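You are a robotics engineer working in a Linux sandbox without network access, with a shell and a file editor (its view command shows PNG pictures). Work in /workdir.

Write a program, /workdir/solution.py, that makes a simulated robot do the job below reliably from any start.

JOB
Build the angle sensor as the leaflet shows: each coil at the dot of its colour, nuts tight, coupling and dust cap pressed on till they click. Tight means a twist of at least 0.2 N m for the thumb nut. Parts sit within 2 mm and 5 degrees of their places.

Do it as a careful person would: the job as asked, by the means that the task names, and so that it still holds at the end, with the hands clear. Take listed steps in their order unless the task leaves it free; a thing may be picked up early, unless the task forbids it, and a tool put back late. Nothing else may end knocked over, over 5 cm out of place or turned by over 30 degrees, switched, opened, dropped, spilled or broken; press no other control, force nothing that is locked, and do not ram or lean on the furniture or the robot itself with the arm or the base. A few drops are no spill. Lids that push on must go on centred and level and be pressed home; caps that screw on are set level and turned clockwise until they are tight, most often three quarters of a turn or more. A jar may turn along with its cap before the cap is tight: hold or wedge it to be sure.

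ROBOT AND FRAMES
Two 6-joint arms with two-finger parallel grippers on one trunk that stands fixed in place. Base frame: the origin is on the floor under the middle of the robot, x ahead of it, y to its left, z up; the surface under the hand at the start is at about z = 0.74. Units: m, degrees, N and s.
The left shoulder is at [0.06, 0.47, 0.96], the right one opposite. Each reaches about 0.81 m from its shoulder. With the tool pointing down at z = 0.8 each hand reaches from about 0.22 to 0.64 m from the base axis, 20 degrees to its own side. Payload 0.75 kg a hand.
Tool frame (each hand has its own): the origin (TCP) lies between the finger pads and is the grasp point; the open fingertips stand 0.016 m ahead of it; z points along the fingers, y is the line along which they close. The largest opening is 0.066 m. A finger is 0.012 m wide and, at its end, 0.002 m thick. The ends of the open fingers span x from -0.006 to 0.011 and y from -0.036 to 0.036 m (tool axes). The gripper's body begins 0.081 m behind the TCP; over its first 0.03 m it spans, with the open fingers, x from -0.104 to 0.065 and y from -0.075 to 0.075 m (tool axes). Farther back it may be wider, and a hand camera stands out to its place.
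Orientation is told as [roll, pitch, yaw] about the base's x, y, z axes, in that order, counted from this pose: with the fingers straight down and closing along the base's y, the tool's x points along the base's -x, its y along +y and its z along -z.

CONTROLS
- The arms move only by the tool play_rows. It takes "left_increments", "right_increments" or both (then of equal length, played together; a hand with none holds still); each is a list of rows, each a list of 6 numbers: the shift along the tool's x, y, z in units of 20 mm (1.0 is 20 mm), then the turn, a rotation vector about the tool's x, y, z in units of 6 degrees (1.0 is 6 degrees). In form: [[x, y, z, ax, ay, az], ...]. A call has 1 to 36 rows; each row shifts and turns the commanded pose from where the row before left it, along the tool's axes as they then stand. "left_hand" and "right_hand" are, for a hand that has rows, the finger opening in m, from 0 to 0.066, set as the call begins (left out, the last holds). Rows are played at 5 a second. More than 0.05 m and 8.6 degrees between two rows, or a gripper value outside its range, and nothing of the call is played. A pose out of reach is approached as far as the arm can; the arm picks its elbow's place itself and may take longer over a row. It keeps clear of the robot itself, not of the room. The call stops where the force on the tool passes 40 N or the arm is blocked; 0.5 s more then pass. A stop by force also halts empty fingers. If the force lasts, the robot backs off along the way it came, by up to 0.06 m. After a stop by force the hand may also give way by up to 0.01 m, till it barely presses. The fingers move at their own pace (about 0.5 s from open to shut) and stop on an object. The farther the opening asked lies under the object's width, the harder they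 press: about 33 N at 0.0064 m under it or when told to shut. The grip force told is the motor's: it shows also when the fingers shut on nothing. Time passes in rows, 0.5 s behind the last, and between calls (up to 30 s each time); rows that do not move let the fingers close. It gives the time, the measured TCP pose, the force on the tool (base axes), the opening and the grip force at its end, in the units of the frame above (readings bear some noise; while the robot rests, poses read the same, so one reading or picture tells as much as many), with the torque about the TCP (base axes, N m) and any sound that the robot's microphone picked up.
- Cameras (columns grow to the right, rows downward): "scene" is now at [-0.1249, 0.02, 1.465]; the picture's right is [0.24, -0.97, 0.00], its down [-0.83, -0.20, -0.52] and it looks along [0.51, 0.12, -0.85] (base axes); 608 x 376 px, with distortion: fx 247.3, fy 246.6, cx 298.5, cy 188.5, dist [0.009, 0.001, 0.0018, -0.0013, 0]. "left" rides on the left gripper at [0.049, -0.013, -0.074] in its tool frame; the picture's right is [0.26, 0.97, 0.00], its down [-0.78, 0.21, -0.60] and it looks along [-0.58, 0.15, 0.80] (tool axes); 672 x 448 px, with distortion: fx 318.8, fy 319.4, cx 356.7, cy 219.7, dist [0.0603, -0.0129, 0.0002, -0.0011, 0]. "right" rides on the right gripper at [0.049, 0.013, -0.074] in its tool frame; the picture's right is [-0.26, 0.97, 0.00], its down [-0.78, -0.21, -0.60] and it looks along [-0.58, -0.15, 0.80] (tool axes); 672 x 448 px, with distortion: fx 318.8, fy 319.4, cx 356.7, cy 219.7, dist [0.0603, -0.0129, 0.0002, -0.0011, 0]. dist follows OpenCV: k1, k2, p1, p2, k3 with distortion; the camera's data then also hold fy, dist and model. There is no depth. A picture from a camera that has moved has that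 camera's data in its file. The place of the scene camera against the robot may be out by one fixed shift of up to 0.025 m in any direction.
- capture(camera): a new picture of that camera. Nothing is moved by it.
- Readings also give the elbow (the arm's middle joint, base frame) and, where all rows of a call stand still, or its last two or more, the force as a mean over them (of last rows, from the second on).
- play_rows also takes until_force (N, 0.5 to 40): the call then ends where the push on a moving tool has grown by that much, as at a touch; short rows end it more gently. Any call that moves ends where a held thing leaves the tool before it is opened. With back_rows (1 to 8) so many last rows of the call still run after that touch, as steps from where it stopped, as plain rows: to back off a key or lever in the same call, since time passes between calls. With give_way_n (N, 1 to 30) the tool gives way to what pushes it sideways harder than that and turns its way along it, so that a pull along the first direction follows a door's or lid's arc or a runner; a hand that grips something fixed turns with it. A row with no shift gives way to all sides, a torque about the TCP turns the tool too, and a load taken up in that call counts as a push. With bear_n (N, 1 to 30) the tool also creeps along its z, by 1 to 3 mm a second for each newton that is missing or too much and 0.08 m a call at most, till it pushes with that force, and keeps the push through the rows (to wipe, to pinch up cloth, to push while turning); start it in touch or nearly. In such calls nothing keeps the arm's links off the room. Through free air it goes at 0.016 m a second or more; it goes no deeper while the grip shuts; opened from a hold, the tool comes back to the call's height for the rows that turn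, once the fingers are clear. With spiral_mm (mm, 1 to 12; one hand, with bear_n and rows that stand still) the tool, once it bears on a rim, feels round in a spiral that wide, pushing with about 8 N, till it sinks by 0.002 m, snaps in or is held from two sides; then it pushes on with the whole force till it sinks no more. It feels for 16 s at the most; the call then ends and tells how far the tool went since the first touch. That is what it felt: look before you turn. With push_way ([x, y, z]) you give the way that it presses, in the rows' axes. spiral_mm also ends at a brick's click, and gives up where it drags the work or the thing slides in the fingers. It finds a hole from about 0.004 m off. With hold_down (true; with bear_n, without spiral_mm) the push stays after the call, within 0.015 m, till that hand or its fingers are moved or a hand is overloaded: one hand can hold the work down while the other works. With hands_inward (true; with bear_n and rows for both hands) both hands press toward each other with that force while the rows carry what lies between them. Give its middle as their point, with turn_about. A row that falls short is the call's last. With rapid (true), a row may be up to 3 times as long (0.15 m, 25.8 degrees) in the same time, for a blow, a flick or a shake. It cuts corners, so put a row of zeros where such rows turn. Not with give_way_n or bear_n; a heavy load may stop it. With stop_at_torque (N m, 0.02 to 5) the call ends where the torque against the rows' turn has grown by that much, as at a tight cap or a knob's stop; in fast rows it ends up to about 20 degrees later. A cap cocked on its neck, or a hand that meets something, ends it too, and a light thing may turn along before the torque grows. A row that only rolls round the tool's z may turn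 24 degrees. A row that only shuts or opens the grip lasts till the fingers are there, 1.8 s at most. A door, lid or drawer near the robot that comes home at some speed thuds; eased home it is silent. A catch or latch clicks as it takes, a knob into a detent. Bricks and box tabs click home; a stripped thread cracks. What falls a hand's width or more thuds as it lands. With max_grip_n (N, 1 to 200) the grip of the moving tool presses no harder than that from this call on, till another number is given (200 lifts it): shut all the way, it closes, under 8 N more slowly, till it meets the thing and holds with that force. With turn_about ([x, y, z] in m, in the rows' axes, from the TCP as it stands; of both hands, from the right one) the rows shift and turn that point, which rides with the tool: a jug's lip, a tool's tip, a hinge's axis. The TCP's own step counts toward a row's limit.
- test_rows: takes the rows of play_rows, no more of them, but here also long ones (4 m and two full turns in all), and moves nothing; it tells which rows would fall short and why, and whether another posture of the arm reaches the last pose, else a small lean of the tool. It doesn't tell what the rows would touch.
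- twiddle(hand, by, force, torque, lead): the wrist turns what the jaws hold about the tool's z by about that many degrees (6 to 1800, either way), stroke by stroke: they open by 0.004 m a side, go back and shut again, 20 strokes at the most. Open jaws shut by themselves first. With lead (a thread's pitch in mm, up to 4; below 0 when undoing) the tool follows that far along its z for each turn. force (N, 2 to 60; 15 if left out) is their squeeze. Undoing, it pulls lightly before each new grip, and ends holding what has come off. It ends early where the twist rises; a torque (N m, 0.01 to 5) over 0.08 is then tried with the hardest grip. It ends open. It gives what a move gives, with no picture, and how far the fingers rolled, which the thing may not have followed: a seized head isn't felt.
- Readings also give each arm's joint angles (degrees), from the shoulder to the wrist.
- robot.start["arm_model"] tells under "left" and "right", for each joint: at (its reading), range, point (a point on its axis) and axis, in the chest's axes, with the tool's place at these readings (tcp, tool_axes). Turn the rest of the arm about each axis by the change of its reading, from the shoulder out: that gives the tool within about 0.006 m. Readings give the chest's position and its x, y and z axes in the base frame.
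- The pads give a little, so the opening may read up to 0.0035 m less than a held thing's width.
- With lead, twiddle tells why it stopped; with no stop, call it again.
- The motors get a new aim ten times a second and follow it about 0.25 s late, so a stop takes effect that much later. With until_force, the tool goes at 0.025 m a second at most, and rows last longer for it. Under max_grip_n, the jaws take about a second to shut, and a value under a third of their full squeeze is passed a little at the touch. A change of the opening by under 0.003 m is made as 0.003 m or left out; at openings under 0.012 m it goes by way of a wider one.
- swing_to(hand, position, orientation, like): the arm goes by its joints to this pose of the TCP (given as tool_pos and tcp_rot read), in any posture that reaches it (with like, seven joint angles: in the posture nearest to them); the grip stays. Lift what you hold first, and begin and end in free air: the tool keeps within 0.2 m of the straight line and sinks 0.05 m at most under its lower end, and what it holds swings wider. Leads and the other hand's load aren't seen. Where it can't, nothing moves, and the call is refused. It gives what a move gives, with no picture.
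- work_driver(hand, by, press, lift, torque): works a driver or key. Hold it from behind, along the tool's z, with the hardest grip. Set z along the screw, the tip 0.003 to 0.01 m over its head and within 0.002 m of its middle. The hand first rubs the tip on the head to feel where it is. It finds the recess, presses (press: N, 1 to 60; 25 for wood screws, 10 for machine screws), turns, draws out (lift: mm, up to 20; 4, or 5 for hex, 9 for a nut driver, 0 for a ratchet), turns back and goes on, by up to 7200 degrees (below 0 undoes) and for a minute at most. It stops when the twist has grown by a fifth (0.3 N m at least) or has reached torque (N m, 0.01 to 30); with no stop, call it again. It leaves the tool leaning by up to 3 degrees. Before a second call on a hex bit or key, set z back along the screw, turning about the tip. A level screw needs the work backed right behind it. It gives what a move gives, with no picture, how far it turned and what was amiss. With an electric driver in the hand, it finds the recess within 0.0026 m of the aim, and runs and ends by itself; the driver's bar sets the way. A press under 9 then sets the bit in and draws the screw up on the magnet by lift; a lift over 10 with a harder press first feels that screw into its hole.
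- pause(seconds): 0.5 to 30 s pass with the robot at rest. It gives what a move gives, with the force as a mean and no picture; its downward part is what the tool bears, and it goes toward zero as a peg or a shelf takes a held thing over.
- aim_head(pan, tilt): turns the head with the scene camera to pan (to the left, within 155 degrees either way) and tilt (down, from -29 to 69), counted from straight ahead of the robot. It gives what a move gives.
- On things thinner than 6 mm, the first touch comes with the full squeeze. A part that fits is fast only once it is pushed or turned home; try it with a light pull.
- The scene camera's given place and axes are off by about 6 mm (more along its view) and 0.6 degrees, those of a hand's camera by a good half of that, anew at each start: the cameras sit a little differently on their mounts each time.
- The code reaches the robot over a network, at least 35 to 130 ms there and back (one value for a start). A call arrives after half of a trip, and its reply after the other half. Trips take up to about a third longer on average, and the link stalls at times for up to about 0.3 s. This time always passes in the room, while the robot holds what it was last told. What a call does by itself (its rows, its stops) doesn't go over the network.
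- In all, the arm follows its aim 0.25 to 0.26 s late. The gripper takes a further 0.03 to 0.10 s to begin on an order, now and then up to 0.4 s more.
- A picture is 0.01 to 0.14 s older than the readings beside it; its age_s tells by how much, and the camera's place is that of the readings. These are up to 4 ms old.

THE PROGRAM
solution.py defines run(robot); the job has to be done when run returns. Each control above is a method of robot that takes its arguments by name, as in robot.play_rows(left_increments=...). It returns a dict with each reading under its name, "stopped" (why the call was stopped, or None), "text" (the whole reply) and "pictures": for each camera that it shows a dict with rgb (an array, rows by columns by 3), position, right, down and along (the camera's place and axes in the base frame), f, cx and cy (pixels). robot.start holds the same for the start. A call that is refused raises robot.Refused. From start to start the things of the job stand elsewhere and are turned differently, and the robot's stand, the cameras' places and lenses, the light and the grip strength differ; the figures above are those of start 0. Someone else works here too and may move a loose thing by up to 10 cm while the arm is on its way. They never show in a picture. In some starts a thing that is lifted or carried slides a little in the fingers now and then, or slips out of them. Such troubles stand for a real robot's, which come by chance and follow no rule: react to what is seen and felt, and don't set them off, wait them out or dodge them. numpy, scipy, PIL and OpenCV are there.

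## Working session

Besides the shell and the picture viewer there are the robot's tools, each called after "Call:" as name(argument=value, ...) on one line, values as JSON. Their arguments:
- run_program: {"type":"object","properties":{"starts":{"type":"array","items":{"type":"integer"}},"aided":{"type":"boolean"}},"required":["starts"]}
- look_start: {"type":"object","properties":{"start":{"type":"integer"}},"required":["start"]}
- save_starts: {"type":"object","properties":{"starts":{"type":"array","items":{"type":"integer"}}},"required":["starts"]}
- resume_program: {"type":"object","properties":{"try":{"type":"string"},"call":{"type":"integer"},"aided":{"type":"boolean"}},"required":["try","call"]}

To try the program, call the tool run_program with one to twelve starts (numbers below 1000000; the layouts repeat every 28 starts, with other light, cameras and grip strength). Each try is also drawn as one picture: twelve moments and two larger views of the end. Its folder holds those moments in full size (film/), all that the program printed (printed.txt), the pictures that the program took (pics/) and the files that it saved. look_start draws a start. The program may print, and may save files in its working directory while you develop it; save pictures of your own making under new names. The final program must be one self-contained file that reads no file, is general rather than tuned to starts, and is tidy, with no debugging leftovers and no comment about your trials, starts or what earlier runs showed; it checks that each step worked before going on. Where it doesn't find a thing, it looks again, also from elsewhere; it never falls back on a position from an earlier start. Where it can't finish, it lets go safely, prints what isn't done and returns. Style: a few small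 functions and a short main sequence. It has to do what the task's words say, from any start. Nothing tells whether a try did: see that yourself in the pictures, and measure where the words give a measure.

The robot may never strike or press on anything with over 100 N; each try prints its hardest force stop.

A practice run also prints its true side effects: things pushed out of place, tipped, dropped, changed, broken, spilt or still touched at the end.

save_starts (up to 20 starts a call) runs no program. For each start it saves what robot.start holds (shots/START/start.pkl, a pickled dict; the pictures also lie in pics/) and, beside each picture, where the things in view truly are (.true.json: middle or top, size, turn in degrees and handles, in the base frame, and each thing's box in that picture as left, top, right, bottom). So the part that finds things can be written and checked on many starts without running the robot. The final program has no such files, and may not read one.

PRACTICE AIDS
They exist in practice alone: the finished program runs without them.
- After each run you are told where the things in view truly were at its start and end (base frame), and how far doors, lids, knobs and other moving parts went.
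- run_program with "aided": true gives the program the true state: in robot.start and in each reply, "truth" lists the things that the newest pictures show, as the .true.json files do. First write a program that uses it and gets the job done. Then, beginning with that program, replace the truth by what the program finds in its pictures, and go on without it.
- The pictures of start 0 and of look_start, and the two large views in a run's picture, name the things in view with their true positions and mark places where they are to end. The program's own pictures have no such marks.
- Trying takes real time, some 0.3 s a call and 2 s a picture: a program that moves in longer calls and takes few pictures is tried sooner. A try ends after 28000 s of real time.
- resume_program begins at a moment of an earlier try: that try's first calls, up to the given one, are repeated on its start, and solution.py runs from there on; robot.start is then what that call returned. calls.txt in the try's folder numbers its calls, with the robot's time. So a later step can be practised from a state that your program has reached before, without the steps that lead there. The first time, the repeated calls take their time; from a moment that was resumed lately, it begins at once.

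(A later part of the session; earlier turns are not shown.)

View /workdir/v/a.png

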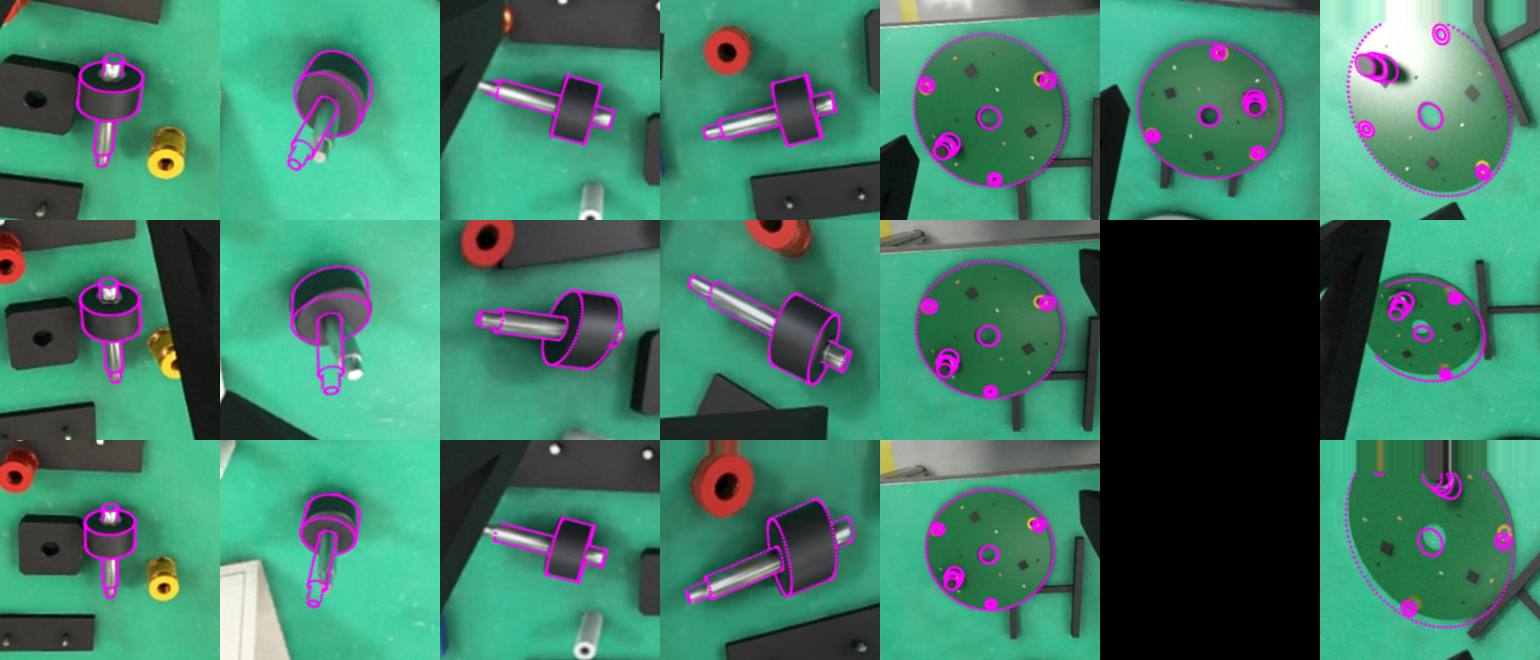

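```bash
cd /workdir && ls && wc -l src/*.py exp/lib.py exp/peck.py && cat mk.sh && cat src/a_geom.py src/b_vis.py
```

```text
both.sh
cams7.pkl
cams7b.pkl
dev.py
exp
mk.sh
mont.py
pics
runs
shots
solution.py
src
start0
t1.py
t10.py
t11.py
t12.py
t13.py
t14.py
t15.py
t16.py
t17.py
t18.py
t19.py
t2.py
t20.py
t21.py
t22.py
t23.py
t24.py
t25.py
t26.py
t27.py
t3.py
t30.py
t31.py
t32.py
t33.py
t34.py
t35.py
t36.py
t4.py
t5.py
t6.py
t7.py
t8.py
t9.py
v
   73 src/a_geom.py
  263 src/b_vis.py
  179 src/c_arm.py
   72 src/d_models.py
  248 src/e_bench.py
  198 src/f_survey.py
   80 src/g_plan.py
   91 src/h_hand.py
   66 exp/lib.py
  122 exp/peck.py
 1392 total
#!/bin/bash
cd /workdir; cat src/*.py exp/lib.py $(for f in "$@"; do echo exp/$f.py; done) > solution.py; python -c "import ast;ast.parse(open('solution.py').read())"
import itertools
from collections import namedtuple

import cv2
import numpy as np
from scipy.optimize import least_squares
from scipy.spatial.transform import Rotation

MM = 0.001
DEG = np.pi / 180
UP = np.array([0.0, 0.0, 1.0])
DEBUG = []


# ---------------------------------------------------------------- poses

def turn(vector):
    return cv2.Rodrigues(np.asarray(vector, float))[0]


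def turn_of(matrix):
    return Rotation.from_matrix(matrix).as_rotvec()


def rot_y(angle):
    return turn([0, angle, 0])


def rot_z(angle):
    return turn([0, 0, angle])


def pose(place=(0, 0, 0), axes=np.eye(3)):
    out = np.eye(4)
    out[:3, :3], out[:3, 3] = axes, place
    return out


def inv(a):
    return pose(-a[:3, :3].T @ a[:3, 3], a[:3, :3].T)


def carry(a, points):
    return np.asarray(points) @ a[:3, :3].T + a[:3, 3]


def shifted(a, by):
    return pose(a[:3, 3] + by, a[:3, :3])


def nudged(a, step):
    """The pose shifted by step[:3] and turned about its own origin by step[3:]."""
    return pose(a[:3, 3] + step[:3], turn(step[3:]) @ a[:3, :3])


def step_between(a, b):
    return np.r_[b[:3, 3] - a[:3, 3], turn_of(b[:3, :3] @ a[:3, :3].T)]


def unit(v):
    return v / np.maximum(np.linalg.norm(v, axis=-1, keepdims=True), 1e-12)


def polar(radius, degrees):
    return radius * np.cos(degrees * DEG), radius * np.sin(degrees * DEG)


def yaw_of(a):
    return np.arctan2(a[1, 0], a[0, 0])


def wrap(angle):
    return (angle + np.pi) % (2 * np.pi) - np.pi


# ---------------------------------------------------------------- shapes and their outlines

def tube(radius, z0, z1, at=(0, 0), bore=0.0, edges="tbs"):
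    """An upright tube in mm. edges: t top rim, b bottom rim, s sides, i and j the bore's rims."""
    return at[0] * MM, at[1] * MM, z0 * MM, z1 * MM, radius * MM, bore * MM, edges


def ring(radius, z, at=(0, 0)):
    return at[0] * MM, at[1] * MM, z * MM, radius * MM


def polygon(corners, z):
    points = [np.array([x, y, z]) * MM for x, y in corners]
    return list(zip(points, points[1:] + points[:1]))


class Shape:
    """A rigid thing made of upright tubes, with further circles and lines that show on it."""

    def __init__(self, tubes, rings=(), lines=()):
        self.pieces = list(tubes), list(rings), list(lines)
        self.tubes = np.array([t[:6] for t in tubes])
        rings, sides = list(rings), []
        for x, y, z0, z1, radius, bore, edges in tubes:
            rims = {"t": (z1, radius), "b": (z0, radius), "i": (z1, bore), "j": (z0, bore)}
            rings += [(x, y) + rims[e] for e in edges if e in rims]
            if "s" in edges:
                count = int(np.clip((z1 - z0) / (1.7 * MM), 1, 24))
                heights = z0 + (np.arange(count) + 0.5) / count * (z1 - z0)
                sides += [(x, y, z, radius, way) for z in heights for way in (-1, 1)]
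        self.sides = np.array(sides).reshape(-1, 5)
        points, ways = [], []
        for x, y, z, radius in rings:
            count = int(np.clip(radius / (0.27 * MM), 16, 110))
            a = (np.arange(count) + 0.5) / count * 2 * np.pi
            points.append(np.c_[x + radius * np.cos(a), y + radius * np.sin(a), z + 0 * a])
            ways.append(np.c_[-np.sin(a), np.cos(a), 0 * a])
        for start, end in lines:
            count = int(np.clip(np.linalg.norm(end - start) / (3.1 * MM), 3, 36))
            points.append(start + np.outer((np.arange(count) + 0.5) / count, end - start))
            ways.append(np.tile(unit(end - start), (count, 1)))
        self.points, self.ways = np.vstack(points), np.vstack(ways)
        x, y, z0, z1, radius, _ = self.tubes.T
        self.middle = np.array([0, 0, (z0.min() + z1.max()) / 2])
        self.size = np.hypot(np.hypot(x, y) + radius, np.maximum(z1 - self.middle[2], self.middle[2] - z0)).max()

    def joined(self, other, by):
        """This shape with another one set upright on it."""
        tubes, rings, lines = other.pieces
        return Shape(self.pieces[0] + [(t[0] + by[0], t[1] + by[1], t[2] + by[2], t[3] + by[2]) + t[4:] for t in tubes],
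                     self.pieces[1] + [(r[0] + by[0], r[1] + by[1], r[2] + by[2], r[3]) for r in rings],
                     self.pieces[2] + [(a + by, b + by) for a, b in lines])

    def gap(self, points):
        """The distance from each point, given in the shape's frame, to the nearest tube."""
        x, y, z0, z1, radius, _ = self.tubes.T
        side = np.hypot(points[..., 0, None] - x, points[..., 1, None] - y) - radius
        end = np.maximum(z0 - points[..., 2, None], points[..., 2, None] - z1)
        outside = np.hypot(np.maximum(side, 0), np.maximum(end, 0))
        return (outside + np.minimum(np.maximum(side, end), 0)).min(-1)

    def outline(self, eye):
        """Points on the edges as seen from eye, and the edges' directions there."""
        away = eye[:2] - self.sides[:, :2]
        radius = self.sides[:, 3]
        spread = np.arccos(np.minimum(radius / np.maximum(np.linalg.norm(away, axis=1), 1e-9), 1))
        a = np.arctan2(away[:, 1], away[:, 0]) + self.sides[:, 4] * spread
        sides = self.sides[:, :3] + radius[:, None] * np.c_[np.cos(a), np.sin(a), 0 * a]
        return np.vstack([self.points, sides]), np.vstack([self.ways, np.tile(UP, (len(a), 1))])

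    def hides(self, eye, points, grow):
        """Which points the tubes, made larger by grow, hide from eye."""
        ray = points - eye
        x, y, z0, z1, radius, bore = (c[None, :] for c in self.tubes.T)
        dx, dy, dz = (np.where(abs(c) < 1e-9, 1e-9, c)[:, None] for c in ray.T)
        low, high = (z0 - grow - eye[2]) / dz, (z1 + grow - eye[2]) / dz
        flat = dx * dx + dy * dy
        middle = ((x - eye[0]) * dx + (y - eye[1]) * dy) / flat
        miss = (x - eye[0]) ** 2 + (y - eye[1]) ** 2 - middle ** 2 * flat
        outer = np.sqrt(np.maximum((radius + grow) ** 2 - miss, 0) / flat)
        inner = np.sqrt(np.maximum(np.where(bore > 0, bore - grow, 0) ** 2 - miss, 0) / flat)
        enter = np.maximum(np.maximum(np.minimum(low, high), middle - outer), 0)
        leave = np.minimum(np.minimum(np.maximum(low, high), middle + outer), 1)
        return ((enter < leave) & ((enter < middle - inner) | (leave > middle + inner))).any(1)


OTHER, MAT, GREEN, DARK, PALE, RED, ORANGE, YELLOW, BLUE = range(9)


def colour_classes(rgb):
    """A colour class for each pixel; brightness and the hue of green are taken relative to the table's mat."""
    hue, saturation, value = cv2.split(cv2.cvtColor(rgb / 255, cv2.COLOR_RGB2HSV))
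    mat = (abs(hue - 160) < 12) & (saturation > 0.4)
    mat_hue, mat_value = (np.median(hue[mat]), np.median(value[mat])) if mat.mean() > 0.05 else (158, 0.75)
    grey = saturation < 0.27
    return np.select(
        [(value < 0.16) | grey & (value < 0.57 * mat_value), grey, abs(hue - mat_hue - 6) < 15, (hue > 95) & (hue < 160),
         (hue > 200) & (hue < 260), (hue < 12) | (hue > 335), hue < 33, hue < 75],
        [DARK, PALE, MAT, GREEN, BLUE, RED, ORANGE, YELLOW], OTHER).astype(np.uint8)


def camera_pose(picture):
    axes = np.stack([picture["right"], picture["down"], picture["along"]], 1)
    return pose(picture["position"], turn(turn_of(axes)))


class View:
    """A picture, the pose of its camera, and the part of it that the fingers leave free."""

    def __init__(self, picture, camera):
        self.rgb, self.camera = picture["rgb"], camera
        self.matrix = np.array([[picture["f"], 0, picture["cx"]], [0, picture["fy"], picture["cy"]], [0, 0, 1]])
        self.dist = np.asarray(picture["dist"], float)
        self.free = np.zeros(self.rgb.shape[:2], np.uint8)
        self.free[3:-3, 3:-3] = 1
        smooth = cv2.GaussianBlur(self.rgb.astype(np.float32), (0, 0), 0.7)
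        self.slopes = [cv2.Scharr(smooth, cv2.CV_32F, 1 - k, k).astype(np.int16) for k in (0, 1)]
        self.classes = colour_classes(smooth)

    def pixels(self, points, camera=None):
        """Where the points show; those behind the camera land outside the picture."""
        local = carry(inv(self.camera if camera is None else camera), points)
        depth = np.maximum(local[..., 2], 1e-3)
        x, y = np.clip(local[..., 0] / depth, -1.9, 1.9), np.clip(local[..., 1] / depth, -1.9, 1.9)
        k1, k2, p1, p2, _ = self.dist
        r2 = x * x + y * y
        gain = 1 + k1 * r2 + k2 * np.minimum(r2, 3) ** 2
        u = x * gain + 2 * p1 * x * y + p2 * (r2 + 2 * x * x)
        v = y * gain + p1 * (r2 + 2 * y * y) + 2 * p2 * x * y
        out = np.stack([u, v], -1) * self.matrix.diagonal()[:2] + self.matrix[:2, 2]
        return np.where(local[..., 2:] > 0.01, out, -1e3)

    def rays(self, pixels):
        flat = cv2.undistortPoints(np.asarray(pixels, float).reshape(-1, 1, 2), self.matrix, self.dist)[:, 0]
        return np.c_[flat, np.ones(len(flat))] @ self.camera[:3, :3].T

    def at_height(self, pixels, z):
        rays, eye = self.rays(pixels), self.camera[:3, 3]
        return eye + rays * ((z - eye[2]) / np.minimum(rays[:, 2], -1e-3))[:, None]

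    def sample(self, image, pixels):
        grid = np.asarray(pixels, np.float32).reshape(len(pixels), -1, 2)
        out = cv2.remap(image, grid, None, cv2.INTER_LINEAR)
        return out.reshape(pixels.shape[:-1] + image.shape[2:])

    def cells(self, pixels):
        u, v = np.moveaxis(np.rint(pixels).astype(int), -1, 0)
        return np.clip(v, 0, self.free.shape[0] - 1), np.clip(u, 0, self.free.shape[1] - 1)

    def shows(self, pixels):
        return self.free[self.cells(pixels)] > 0

    def colours(self, points):
        """The colour class in which each point shows, or -1 where the picture does not reach."""
        cells = self.cells(self.pixels(points))
        return np.where(self.free[cells] > 0, self.classes[cells].astype(int), -1)

    def edge_strength(self, pixels, normals):
        """How much more the colour changes across the expected edge than along it."""
        gx, gy = (self.sample(s, pixels) / np.float32(32) for s in self.slopes)
        nx, ny = normals.T[..., None, None].astype(np.float32)
        across = np.linalg.norm(gx * nx + gy * ny, axis=-1)
        along = np.linalg.norm(gx * ny - gy * nx, axis=-1)
        return np.maximum(across - along, 0)


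Edges = namedtuple("Edges", "points pixels normals index")
Fit = namedtuple("Fit", "pose score count information")


def visible_edges(view, shape, place, others=()):
    """The edges of a shape at this place that the picture should show."""
    eye = view.camera[:3, 3]
    own_eye = carry(inv(place), eye)
    points, ways = shape.outline(own_eye)
    world = carry(place, points)
    pixels = view.pixels(world)
    index = np.flatnonzero(view.shows(pixels))
    index = index[~shape.hides(own_eye, points[index], -0.15 * MM)]
    for other, other_place in others:
        back = inv(other_place)
        index = index[~other.hides(carry(back, eye), carry(back, world[index]), 0.6 * MM)]
    way = view.pixels(carry(place, points[index] + 0.2 * MM * ways[index])) - pixels[index]
    return Edges(world[index], pixels[index], unit(way[:, ::-1] * [1, -1]), index)


def find_edges(view, edges, reach):
    """For each expected edge point, the offset in pixels to the likeliest edge and its weight."""
    offsets = np.arange(-reach - 0.5, reach + 0.6, 0.5)
    strength = view.edge_strength(edges.pixels[:, None] + offsets[:, None] * edges.normals[:, None], edges.normals)
    middle = strength[:, 1:-1]
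    peak = (middle >= strength[:, :-2]) & (middle > strength[:, 2:])
    merit = peak * middle / (middle + 6) * np.exp(-0.5 * (offsets[1:-1] / (0.8 * reach)) ** 2)
    best = merit.argmax(1)
    rows = np.arange(len(best))
    a, b, c = (strength[rows, best + k] for k in range(3))
    offset = offsets[best + 1] + 0.25 * np.clip((a - c) / np.minimum(a - 2 * b + c, -1e-6), -1, 1)
    return offset, peak[rows, best] * b * b / (b * b + 25)


def edge_gains(view, edges, centre):
    """Pixels that each edge point moves across its edge per shift and per turn about centre."""
    local = carry(inv(view.camera), edges.points)
    scale = view.matrix[0, 0] / local[:, 2:]
    push = np.c_[edges.normals, -(edges.normals * local[:, :2]).sum(1) / local[:, 2]] * scale
    push = push @ view.camera[:3, :3].T
    return np.c_[push, np.cross(edges.points - centre, push)]


def fit_shape(views, shape, guess, spread, others=(), reaches=(6, 4, 3, 2, 2, 1.5), start=None):
    """Pulls a shape onto the edges in the pictures. spread is the covariance of the guess."""
    prior = np.linalg.inv(spread)
    place, information = guess if start is None else start, prior
    for reach in reaches:
        seen = [(view, visible_edges(view, shape, place, others)) for view in views]
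        found = [find_edges(view, edges, reach) + (edge_gains(view, edges, place[:3, 3]),)
                 for view, edges in seen if len(edges.index) >= 8]
        if not found:
            return Fit(guess, 0.0, 0, prior)
        offset, weight, gains = (np.concatenate(column) for column in zip(*found))
        drift, step = step_between(guess, place), np.zeros(6)
        for width in (0.7 * reach, 0.4 * reach, 0.3 * reach):
            trust = weight / (1 + ((offset - gains @ step) / width) ** 2) ** 2
            trust *= 0.5 / max(0.3 * reach, 0.5) ** 2
            information = prior + gains.T @ (trust[:, None] * gains)
            step = np.linalg.solve(information, gains.T @ (trust * offset) - prior @ drift)
        place = nudged(place, step)
    score = np.mean(weight / (1 + ((offset - gains @ step) / 0.8) ** 4))
    return Fit(place, score, len(offset), information)


def likely_shifts(view, edges, reach, count):
    """The shifts of the picture, within reach pixels, at which the edges fit best."""
    stride = max(1.0, reach / 22)
    line = np.arange(-reach, reach + 0.1, stride)
    shifts = np.stack(np.meshgrid(line, line), -1).reshape(-1, 2)
    pick = np.linspace(0, len(edges.index) - 1, min(len(edges.index), 120)).astype(int)
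    strength = view.edge_strength(edges.pixels[pick, None] + shifts, edges.normals[pick])
    merit = (strength / (strength + 4)).mean(0).reshape(len(line), -1)
    peaks = np.flatnonzero(merit == cv2.dilate(merit, np.ones((5, 5))))
    return shifts[peaks[np.argsort(-merit.ravel()[peaks])[:count]]]


def search_shape(view, shape, guess, spread, others=(), reach=20, count=3, reaches=(4, 3, 2, 2, 1.5)):
    """As fit_shape, from a guess that may be out by up to reach pixels."""
    edges = visible_edges(view, shape, guess, others)
    if len(edges.index) < 8:
        return Fit(guess, 0.0, 0, np.linalg.inv(spread))
    gains = edge_gains(view, edges, guess[:3, 3])
    solve = np.linalg.solve(np.linalg.inv(spread) + gains.T @ gains, gains.T)
    fits = [fit_shape([view], shape, guess, spread, others, reaches, nudged(guess, solve @ (edges.normals @ shift)))
            for shift in likely_shifts(view, edges, reach, count)]
    return max(fits, key=lambda fit: fit.score * min(1, fit.count / (0.7 * len(edges.index))))


def spread_of(shift_mm, turn_deg, axes=np.eye(3), lever=np.zeros(3)):
    """Covariance of a pose that may shift along and turn about these axes; lever leads from the pivot to it."""
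    frame = np.kron(np.eye(2), axes)
    frame[:3, 3:] = np.cross(lever, np.eye(3)) @ axes
    sigma = np.r_[np.broadcast_to(shift_mm, 3) * MM, np.broadcast_to(turn_deg, 3) * DEG]
    return frame @ np.diag(sigma ** 2) @ frame.T
```

```bash
cd /workdir && cat src/c_arm.py src/d_models.py
```

```text
# ---------------------------------------------------------------- the arms

SIDES = {"left": -1, "right": 1}
DOWN = np.diag([-1.0, 1.0, -1.0])
UPPER_ARM, UPPER_ARM_BEND, FOREARM, HAND = np.hypot(0.0595, 0.3), np.arctan2(0.0595, 0.3), 0.3, 0.1997
JOINT_LOW = np.array([-75, -98, 28, -169, 10, -169]) * DEG
JOINT_HIGH = np.array([125, 68, 170, 169, 121, 169]) * DEG
FRICTION = np.array([0.2, 0.65, 0.36, 0.07, 0.08, 0.2]) * DEG
ROW_UNITS = np.array([20 * MM] * 3 + [6 * DEG] * 3)
OPEN = 0.066
FINGER = np.array([(14.6, -1.4, 9.2, 0.2, 2.3), (-42, -26, 24.3, 5, 27), (-47, -28, 28, 5.4, 29), (-54, -29, 29.8, 6, 30),
                   (-61, -29, 26, 6, 30), (-81, -24, 22, 4, 30)]) * MM  # sections: z, span in x, span in y


def box_points(x, y, z, pitch):
    """Points on the faces of a box whose spans are given in mm."""
    lines = [np.linspace(low, high, int((high - low) / pitch) + 2) for low, high in (x, y, z)]
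    grid = np.stack(np.meshgrid(*lines), -1).reshape(-1, 3)
    return grid[((grid == grid.min(0)) | (grid == grid.max(0))).any(1)] * MM


def finger_points(opening, heights, across):
    """Points round one finger's sections at these heights along the tool."""
    x0, x1, y0, y1 = (np.interp(-heights, -FINGER[:, 0], column)[:, None] for column in FINGER.T[1:])
    a, b = (g.ravel() for g in np.meshgrid(np.linspace(0, 1, across), [0, 0.5, 1]))
    points = np.broadcast_arrays(x0 + a * (x1 - x0), opening / 2 + y0 + b * (y1 - y0), heights[:, None])
    return np.stack(points, -1).reshape(-1, 3)


def gripper_points(side, opening):
    finger = finger_points(opening, np.r_[14.6:-20:-3.5, -20:-82:-6] * MM, 6)
    camera = box_points((-7.5, 7.5), (-7.5, 7.5), (-15, 0), 5) @ turn(np.array([-0.15 * side, -0.62, 0])).T
    return np.vstack([finger, finger * [1, -1, 1], camera + np.array([49, 13 * side, -74]) * MM,
                      box_points((-30, 30), (-75, 75), (-106, -81), 12), box_points((30, 60), (-20, 20), (-104, -90), 10),
                      box_points((-104, -66), (-48, 48), (-145, -105), 19), box_points((-36, 36), (-36, 36), (-230, -106), 30)])


def shoulder(side):
    return np.array([0.06, -0.47 * side, 0.96])


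def tool_pose(side, q):
    heading = rot_z(side * q[0])
    reach = UPPER_ARM * rot_y(q[1] + UPPER_ARM_BEND)[:, 2] + FOREARM * rot_y(q[1] + q[2])[:, 2]
    axes = heading @ rot_y(q[1] + q[2]) @ rot_z(side * q[3]) @ rot_y(q[4]) @ rot_z(side * q[5])
    return pose(shoulder(side) + heading @ reach + HAND * axes[:, 2], axes)


def joints_for(side, tool):
    """Joint angles for a tool pose or a stack of them; a pose out of reach gives a straight elbow."""
    wrist = tool[..., :3, 3] - HAND * tool[..., :3, 2] - shoulder(side)
    heading = np.arctan2(wrist[..., 1], wrist[..., 0])
    out, up = np.hypot(wrist[..., 0], wrist[..., 1]), wrist[..., 2]
    bend = np.arccos(np.clip((out ** 2 + up ** 2 - UPPER_ARM ** 2 - FOREARM ** 2) / (2 * UPPER_ARM * FOREARM), -1, 1))
    lean = np.arctan2(out, up) - np.arctan2(FOREARM * np.sin(bend), UPPER_ARM + FOREARM * np.cos(bend))
    forearm = Rotation.from_euler("ZY", np.stack([heading, lean + bend], -1)).as_matrix()
    m = np.swapaxes(forearm, -1, -2) @ tool[..., :3, :3]
    return np.stack([side * heading, lean - UPPER_ARM_BEND, bend + UPPER_ARM_BEND,
                     side * np.arctan2(m[..., 1, 2], m[..., 0, 2]), np.arccos(np.clip(m[..., 2, 2], -1, 1)),
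                     side * np.arctan2(m[..., 2, 1], -m[..., 2, 0])], -1)


def jacobian(side, q):
    tool = tool_pose(side, q)
    return np.array([step_between(tool, tool_pose(side, q + step)) for step in 1e-5 * np.eye(6)]).T / 1e-5


def sag(side, q):
    """How far the joints give under the weight of the arm."""
    lever = -jacobian(side, q)[2]
    upper, fore = lever[1] - lever[2], FOREARM * np.sin(q[1] + q[2])
    hand = lever[2] - fore
    return np.array([0, 3 * upper + 2.1 * fore + 0.5 * hand, 1.9 * fore + hand, 3.3 * lever[3], 1.6 * lever[4], 0]) * DEG


def line_between(a, b, stride, swing=7 * DEG):
    """Poses along the straight way from a to b, b included."""
    step = step_between(a, b)
    count = max(1, int(np.ceil(max(np.linalg.norm(step[:3]) / stride, np.linalg.norm(step[3:]) / swing) - 0.05)))
    return [nudged(a, step * (k + 1) / count) for k in range(count)]


class Arm:
    """One arm. Poses are true ones: the joints' offsets, sag and friction are allowed for here."""

    def __init__(self, robot, name):
        self.robot, self.name, self.side = robot, name, SIDES[name]
        self.offsets, self.bias, self.way = np.zeros(6), np.zeros(6), np.zeros(6)
        self.take(robot.start)
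        self.goal, self.command = self.joints, self.reading
        self.nominal_mount = self.mount = inv(self.reading) @ camera_pose(robot.start["pictures"][name])
        self.lens = View(robot.start["pictures"][name], self.mount)
        self.mask_fingers(self.lens)

    def take(self, reply):
        self.reply = reply
        axes = Rotation.from_euler("xyz", reply[self.name + "_tcp_rot"], degrees=True).as_matrix() @ DOWN
        self.reading = pose(reply[self.name + "_tool_pos"], axes)
        self.width = reply[self.name + "_width"]

    @property
    def joints(self):
        return joints_for(self.side, self.reading) + self.offsets

    @property
    def tool(self):
        return tool_pose(self.side, self.joints)

    def room(self, tools):
        """The least room that any joint has left in these poses."""
        q = joints_for(self.side, tools) - self.offsets
        return np.minimum(q - JOINT_LOW, JOINT_HIGH - q).min(-1)

    def aim(self, tool):
        """The pose to command next so that the tool comes to this one."""
        q = joints_for(self.side, tool)
        self.way = np.clip(self.way + (q - self.goal) / (0.04 * DEG), -1, 1)
        self.goal = q
        q = q - self.offsets - sag(self.side, q) - self.bias + FRICTION * self.way
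        return tool_pose(self.side, np.clip(q, JOINT_LOW - 4 * DEG, JOINT_HIGH + 4 * DEG))

    def rows_to(self, command):
        rows = []
        for stop in line_between(self.command, command, 45 * MM, 8 * DEG):
            step = inv(self.command) @ stop
            row = np.round(np.r_[step[:3, 3], turn_of(step[:3, :3])] / ROW_UNITS, 2)
            self.command = self.command @ pose((row * ROW_UNITS)[:3], turn((row * ROW_UNITS)[3:]))
            rows.append(row.tolist())
        return rows

    def play(self, rows, opening=None, **options):
        if opening is not None:
            options[self.name + "_hand"] = float(np.clip(opening, 0, 0.066))
        for first in range(0, len(rows), 36):
            self.take(self.robot.play_rows(**{self.name + "_increments": rows[first:first + 36]}, **options))
            if self.reply["stopped"]:
                break
        return self.reply

    def follow(self, tools, **options):
        return self.play([row for tool in tools for row in self.rows_to(self.aim(tool))], **options)

    def learn(self):
        """After a move through free air, takes what is left of the error as the joints' bias."""
        self.bias = np.clip(self.bias + self.joints - self.goal, -2 * DEG, 2 * DEG)
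        self.goal = self.joints

    def move(self, tool, stride=20 * MM, **options):
        return self.follow(line_between(tool_pose(self.side, self.goal), tool, stride), **options)

    def swing(self, tool):
        self.bias[:] = 0
        command = self.aim(tool)
        self.take(self.robot.swing_to(
            hand=self.name, position=command[:3, 3].tolist(),
            orientation=Rotation.from_matrix(command[:3, :3] @ DOWN).as_euler("xyz", degrees=True).tolist(),
            like=np.insert(joints_for(self.side, command) / DEG, 2, 0).tolist()))
        self.command = command

    def grip(self, opening, **options):
        return self.play([[0] * 6], opening, **options)

    def look(self):
        picture = self.robot.capture(camera=self.name)["pictures"][self.name]
        read = joints_for(self.side, camera_pose(picture) @ inv(self.nominal_mount))
        view = View(picture, tool_pose(self.side, read + self.offsets) @ self.mount)
        view.read_joints = read
        self.mask_fingers(view)
        return view

    def mask_fingers(self, view):
        for (top, *_), (bottom, *_) in zip(FINGER, FINGER[1:]):
            for way in (1, -1):
                pixels = view.pixels(finger_points(self.width, np.linspace(top, bottom, 5), 5) * [1, way, 1], self.mount)
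                hull = cv2.convexHull(np.rint(pixels[pixels[:, 0] > -999]).astype(np.int32))
                cv2.fillConvexPoly(view.free, hull, 0)
                cv2.polylines(view.free, [hull], True, 0, 7 if top == FINGER[0, 0] else 15)


# ---------------------------------------------------------------- the sensor and its parts (mm)

TABLE, BASE_TOP = 0.74, 0.76
CORES = [polar(40, 30 + 60 * k) for k in range(6)]
DOTS = [polar(60, 30 + 60 * k) for k in range(6)]
RODS = [polar(60, 120 * k) for k in range(3)]
FIXTURE = (81.4, 104.6)
CORNERS = [(1, 1), (-1, 1), (-1, -1), (1, -1)]

BASE = Shape(
    [tube(69.3, -8.5, 0, edges="t"), tube(20.9, 0, 5.8, bore=16.5, edges="ti")]
    + [tube(4.75, 0, 22.5, at, edges="bs") for at in CORES] + [tube(3.53, 22.5, 24.85, at, edges="t") for at in CORES]
    + [tube(2.77, 0, 47, at, edges="s") for at in RODS] + [tube(3, 47, 57.4, at, edges="ts") for at in RODS]
    + [tube(4.32, -8.5, -5.74, (69.94 * a, 93.03 * b), edges="t") for a, b in CORNERS],
    [ring(3.26, 0.1, at) for at in DOTS],
    polygon([(FIXTURE[0] * a, FIXTURE[1] * b) for a, b in CORNERS], -8.5)
    + polygon([(-60.9 + 4.6 * a, 13.14 * b) for a, b in CORNERS], 0.1))

CONNECTOR = (-45, 0)



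def dabs(radius, z, colours, at=(0, 0)):
    """Points on a circle (mm) and the colour classes in which they should show."""
    return np.array([np.add(polar(radius, a), at).tolist() + [z] for a in range(0, 360, 30)]) * MM, colours


class Kind:
    """A sort of part, in mm. The fingertips take it at grip, where it is that wide. Its first dabs mark a patch
    of that radius by which it is spotted. lying is the height of its axis when it lies on its side."""

    def __init__(self, name, count, shape, grip, width, paint, patch, lying=None, keyed=False, flips=False):
        self.name, self.count, self.shape, self.paint, self.keyed, self.flips = name, count, shape, paint, keyed, flips
        self.grip, self.width, self.patch, self.lying = np.array(grip) * MM, width * MM, patch * MM, lying and lying * MM
        self.height = shape.tubes[:, 3].max()


COIL = Shape([tube(12, 0.1, 1.5, bore=5.3, edges="bj"), tube(11, 1.5, 24.5, bore=5.3, edges=""), tube(11.5, 7.1, 19),
              tube(12, 24.5, 25.9, bore=5.3, edges="ti")])
COILS = {colour: Kind(name + " coil", 2, COIL, (0, 0, 18), 24, [dabs(9, 13, [colour])], 12, lying=12, flips=True)
         for name, colour in (("red", RED), ("yellow", YELLOW), ("blue", BLUE))}
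BEARING = Kind("bearing", 2, Shape([tube(15.85, 0, 10, bore=6, edges="tbsi")], [ring(13.35, 10), ring(8.4, 10)]),
               (0, 0, 7), 32, [dabs(10.9, 10, [DARK, PALE])], 16, lying=16, flips=True)
SHAFT = Kind("magnet shaft", 1, Shape([tube(5.75, 0, 12, edges="bs"), tube(18.9, 12, 32), tube(5.8, 32, 68),
                                       tube(3.9, 68, 77.5, edges="s"), tube(3.1, 77.5, 79, edges="t")]),
             (0, 0, 52), 11.6, [dabs(14, 22, [DARK])], 17, lying=19)
SPACER = Kind("spacer", 3, Shape([tube(7.1, 0, 37.9, bore=3.15, edges="tbsij")]), (0, 0, 27), 14,
              [dabs(4, 19, [PALE]), dabs(4.5, 4, [PALE]), dabs(4.5, 34, [PALE])], 7, lying=7, flips=True)
BOARD = Kind("circuit board", 1, Shape([tube(68, 0, 1.9, bore=9.8, edges="ti"), tube(9, 1.9, 15, CONNECTOR), tube(6.8, 15, 26, CONNECTOR)],
                                       [ring(radius, 1.9, at) for at in RODS for radius in (3.25, 6.1)]),
             CONNECTOR + (9,), 18, [dabs(25, 2, [GREEN]), dabs(4, 22, [DARK], CONNECTOR)], 68, keyed=True)
PLATE = Kind("end plate", 1, Shape([tube(70, 8, 12, bore=10, edges="tb"), tube(21, 12, 22, bore=17.1, edges="tbsi"),
                                    tube(21, 12, 15, bore=10.1, edges="i")] + [tube(6.5, 0, 8, at, edges="bs") for at in RODS],
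                                   [ring(3.25, 12, at) for at in RODS] + [ring(10.15, 12, CONNECTOR)]),
             (0, 0, 17.5), 42, [dabs(29, 12, [PALE]), dabs(5, 10, [MAT, GREEN, DARK], CONNECTOR)], 70, keyed=True)
NUT = Kind("thumb nut", 3, Shape([tube(7, 0, 5, bore=3.45, edges="bj"), tube(12.9, 5, 13.4, bore=3.45, edges="bs"),
                                  tube(12.7, 13.4, 14, bore=3.45, edges="ti")]),
           (0, 0, 9.5), 26, [dabs(8, 13, [YELLOW])], 13, lying=13)
CAP = Kind("dust cap", 1, Shape([tube(10.4, 0, 13.7)], [ring(7, 0)]), (0, 0, 8), 21, [dabs(6, 7, [DARK])], 10, lying=10.4)
COUPLING = Kind("coupling", 1, Shape([tube(12.05, 0, 15.5)], [ring(4, 0)]), (0, 0, 9), 24, [dabs(7, 8, [ORANGE])], 12, lying=12)
KINDS = [BOARD, PLATE, SHAFT, *COILS.values(), BEARING, SPACER, NUT, COUPLING, CAP]


class Part:
    def __init__(self, kind, place):
        self.kind, self.shape, self.pose = kind, kind.shape, place

    @property
    def middle(self):
        return carry(self.pose, self.shape.middle)
```

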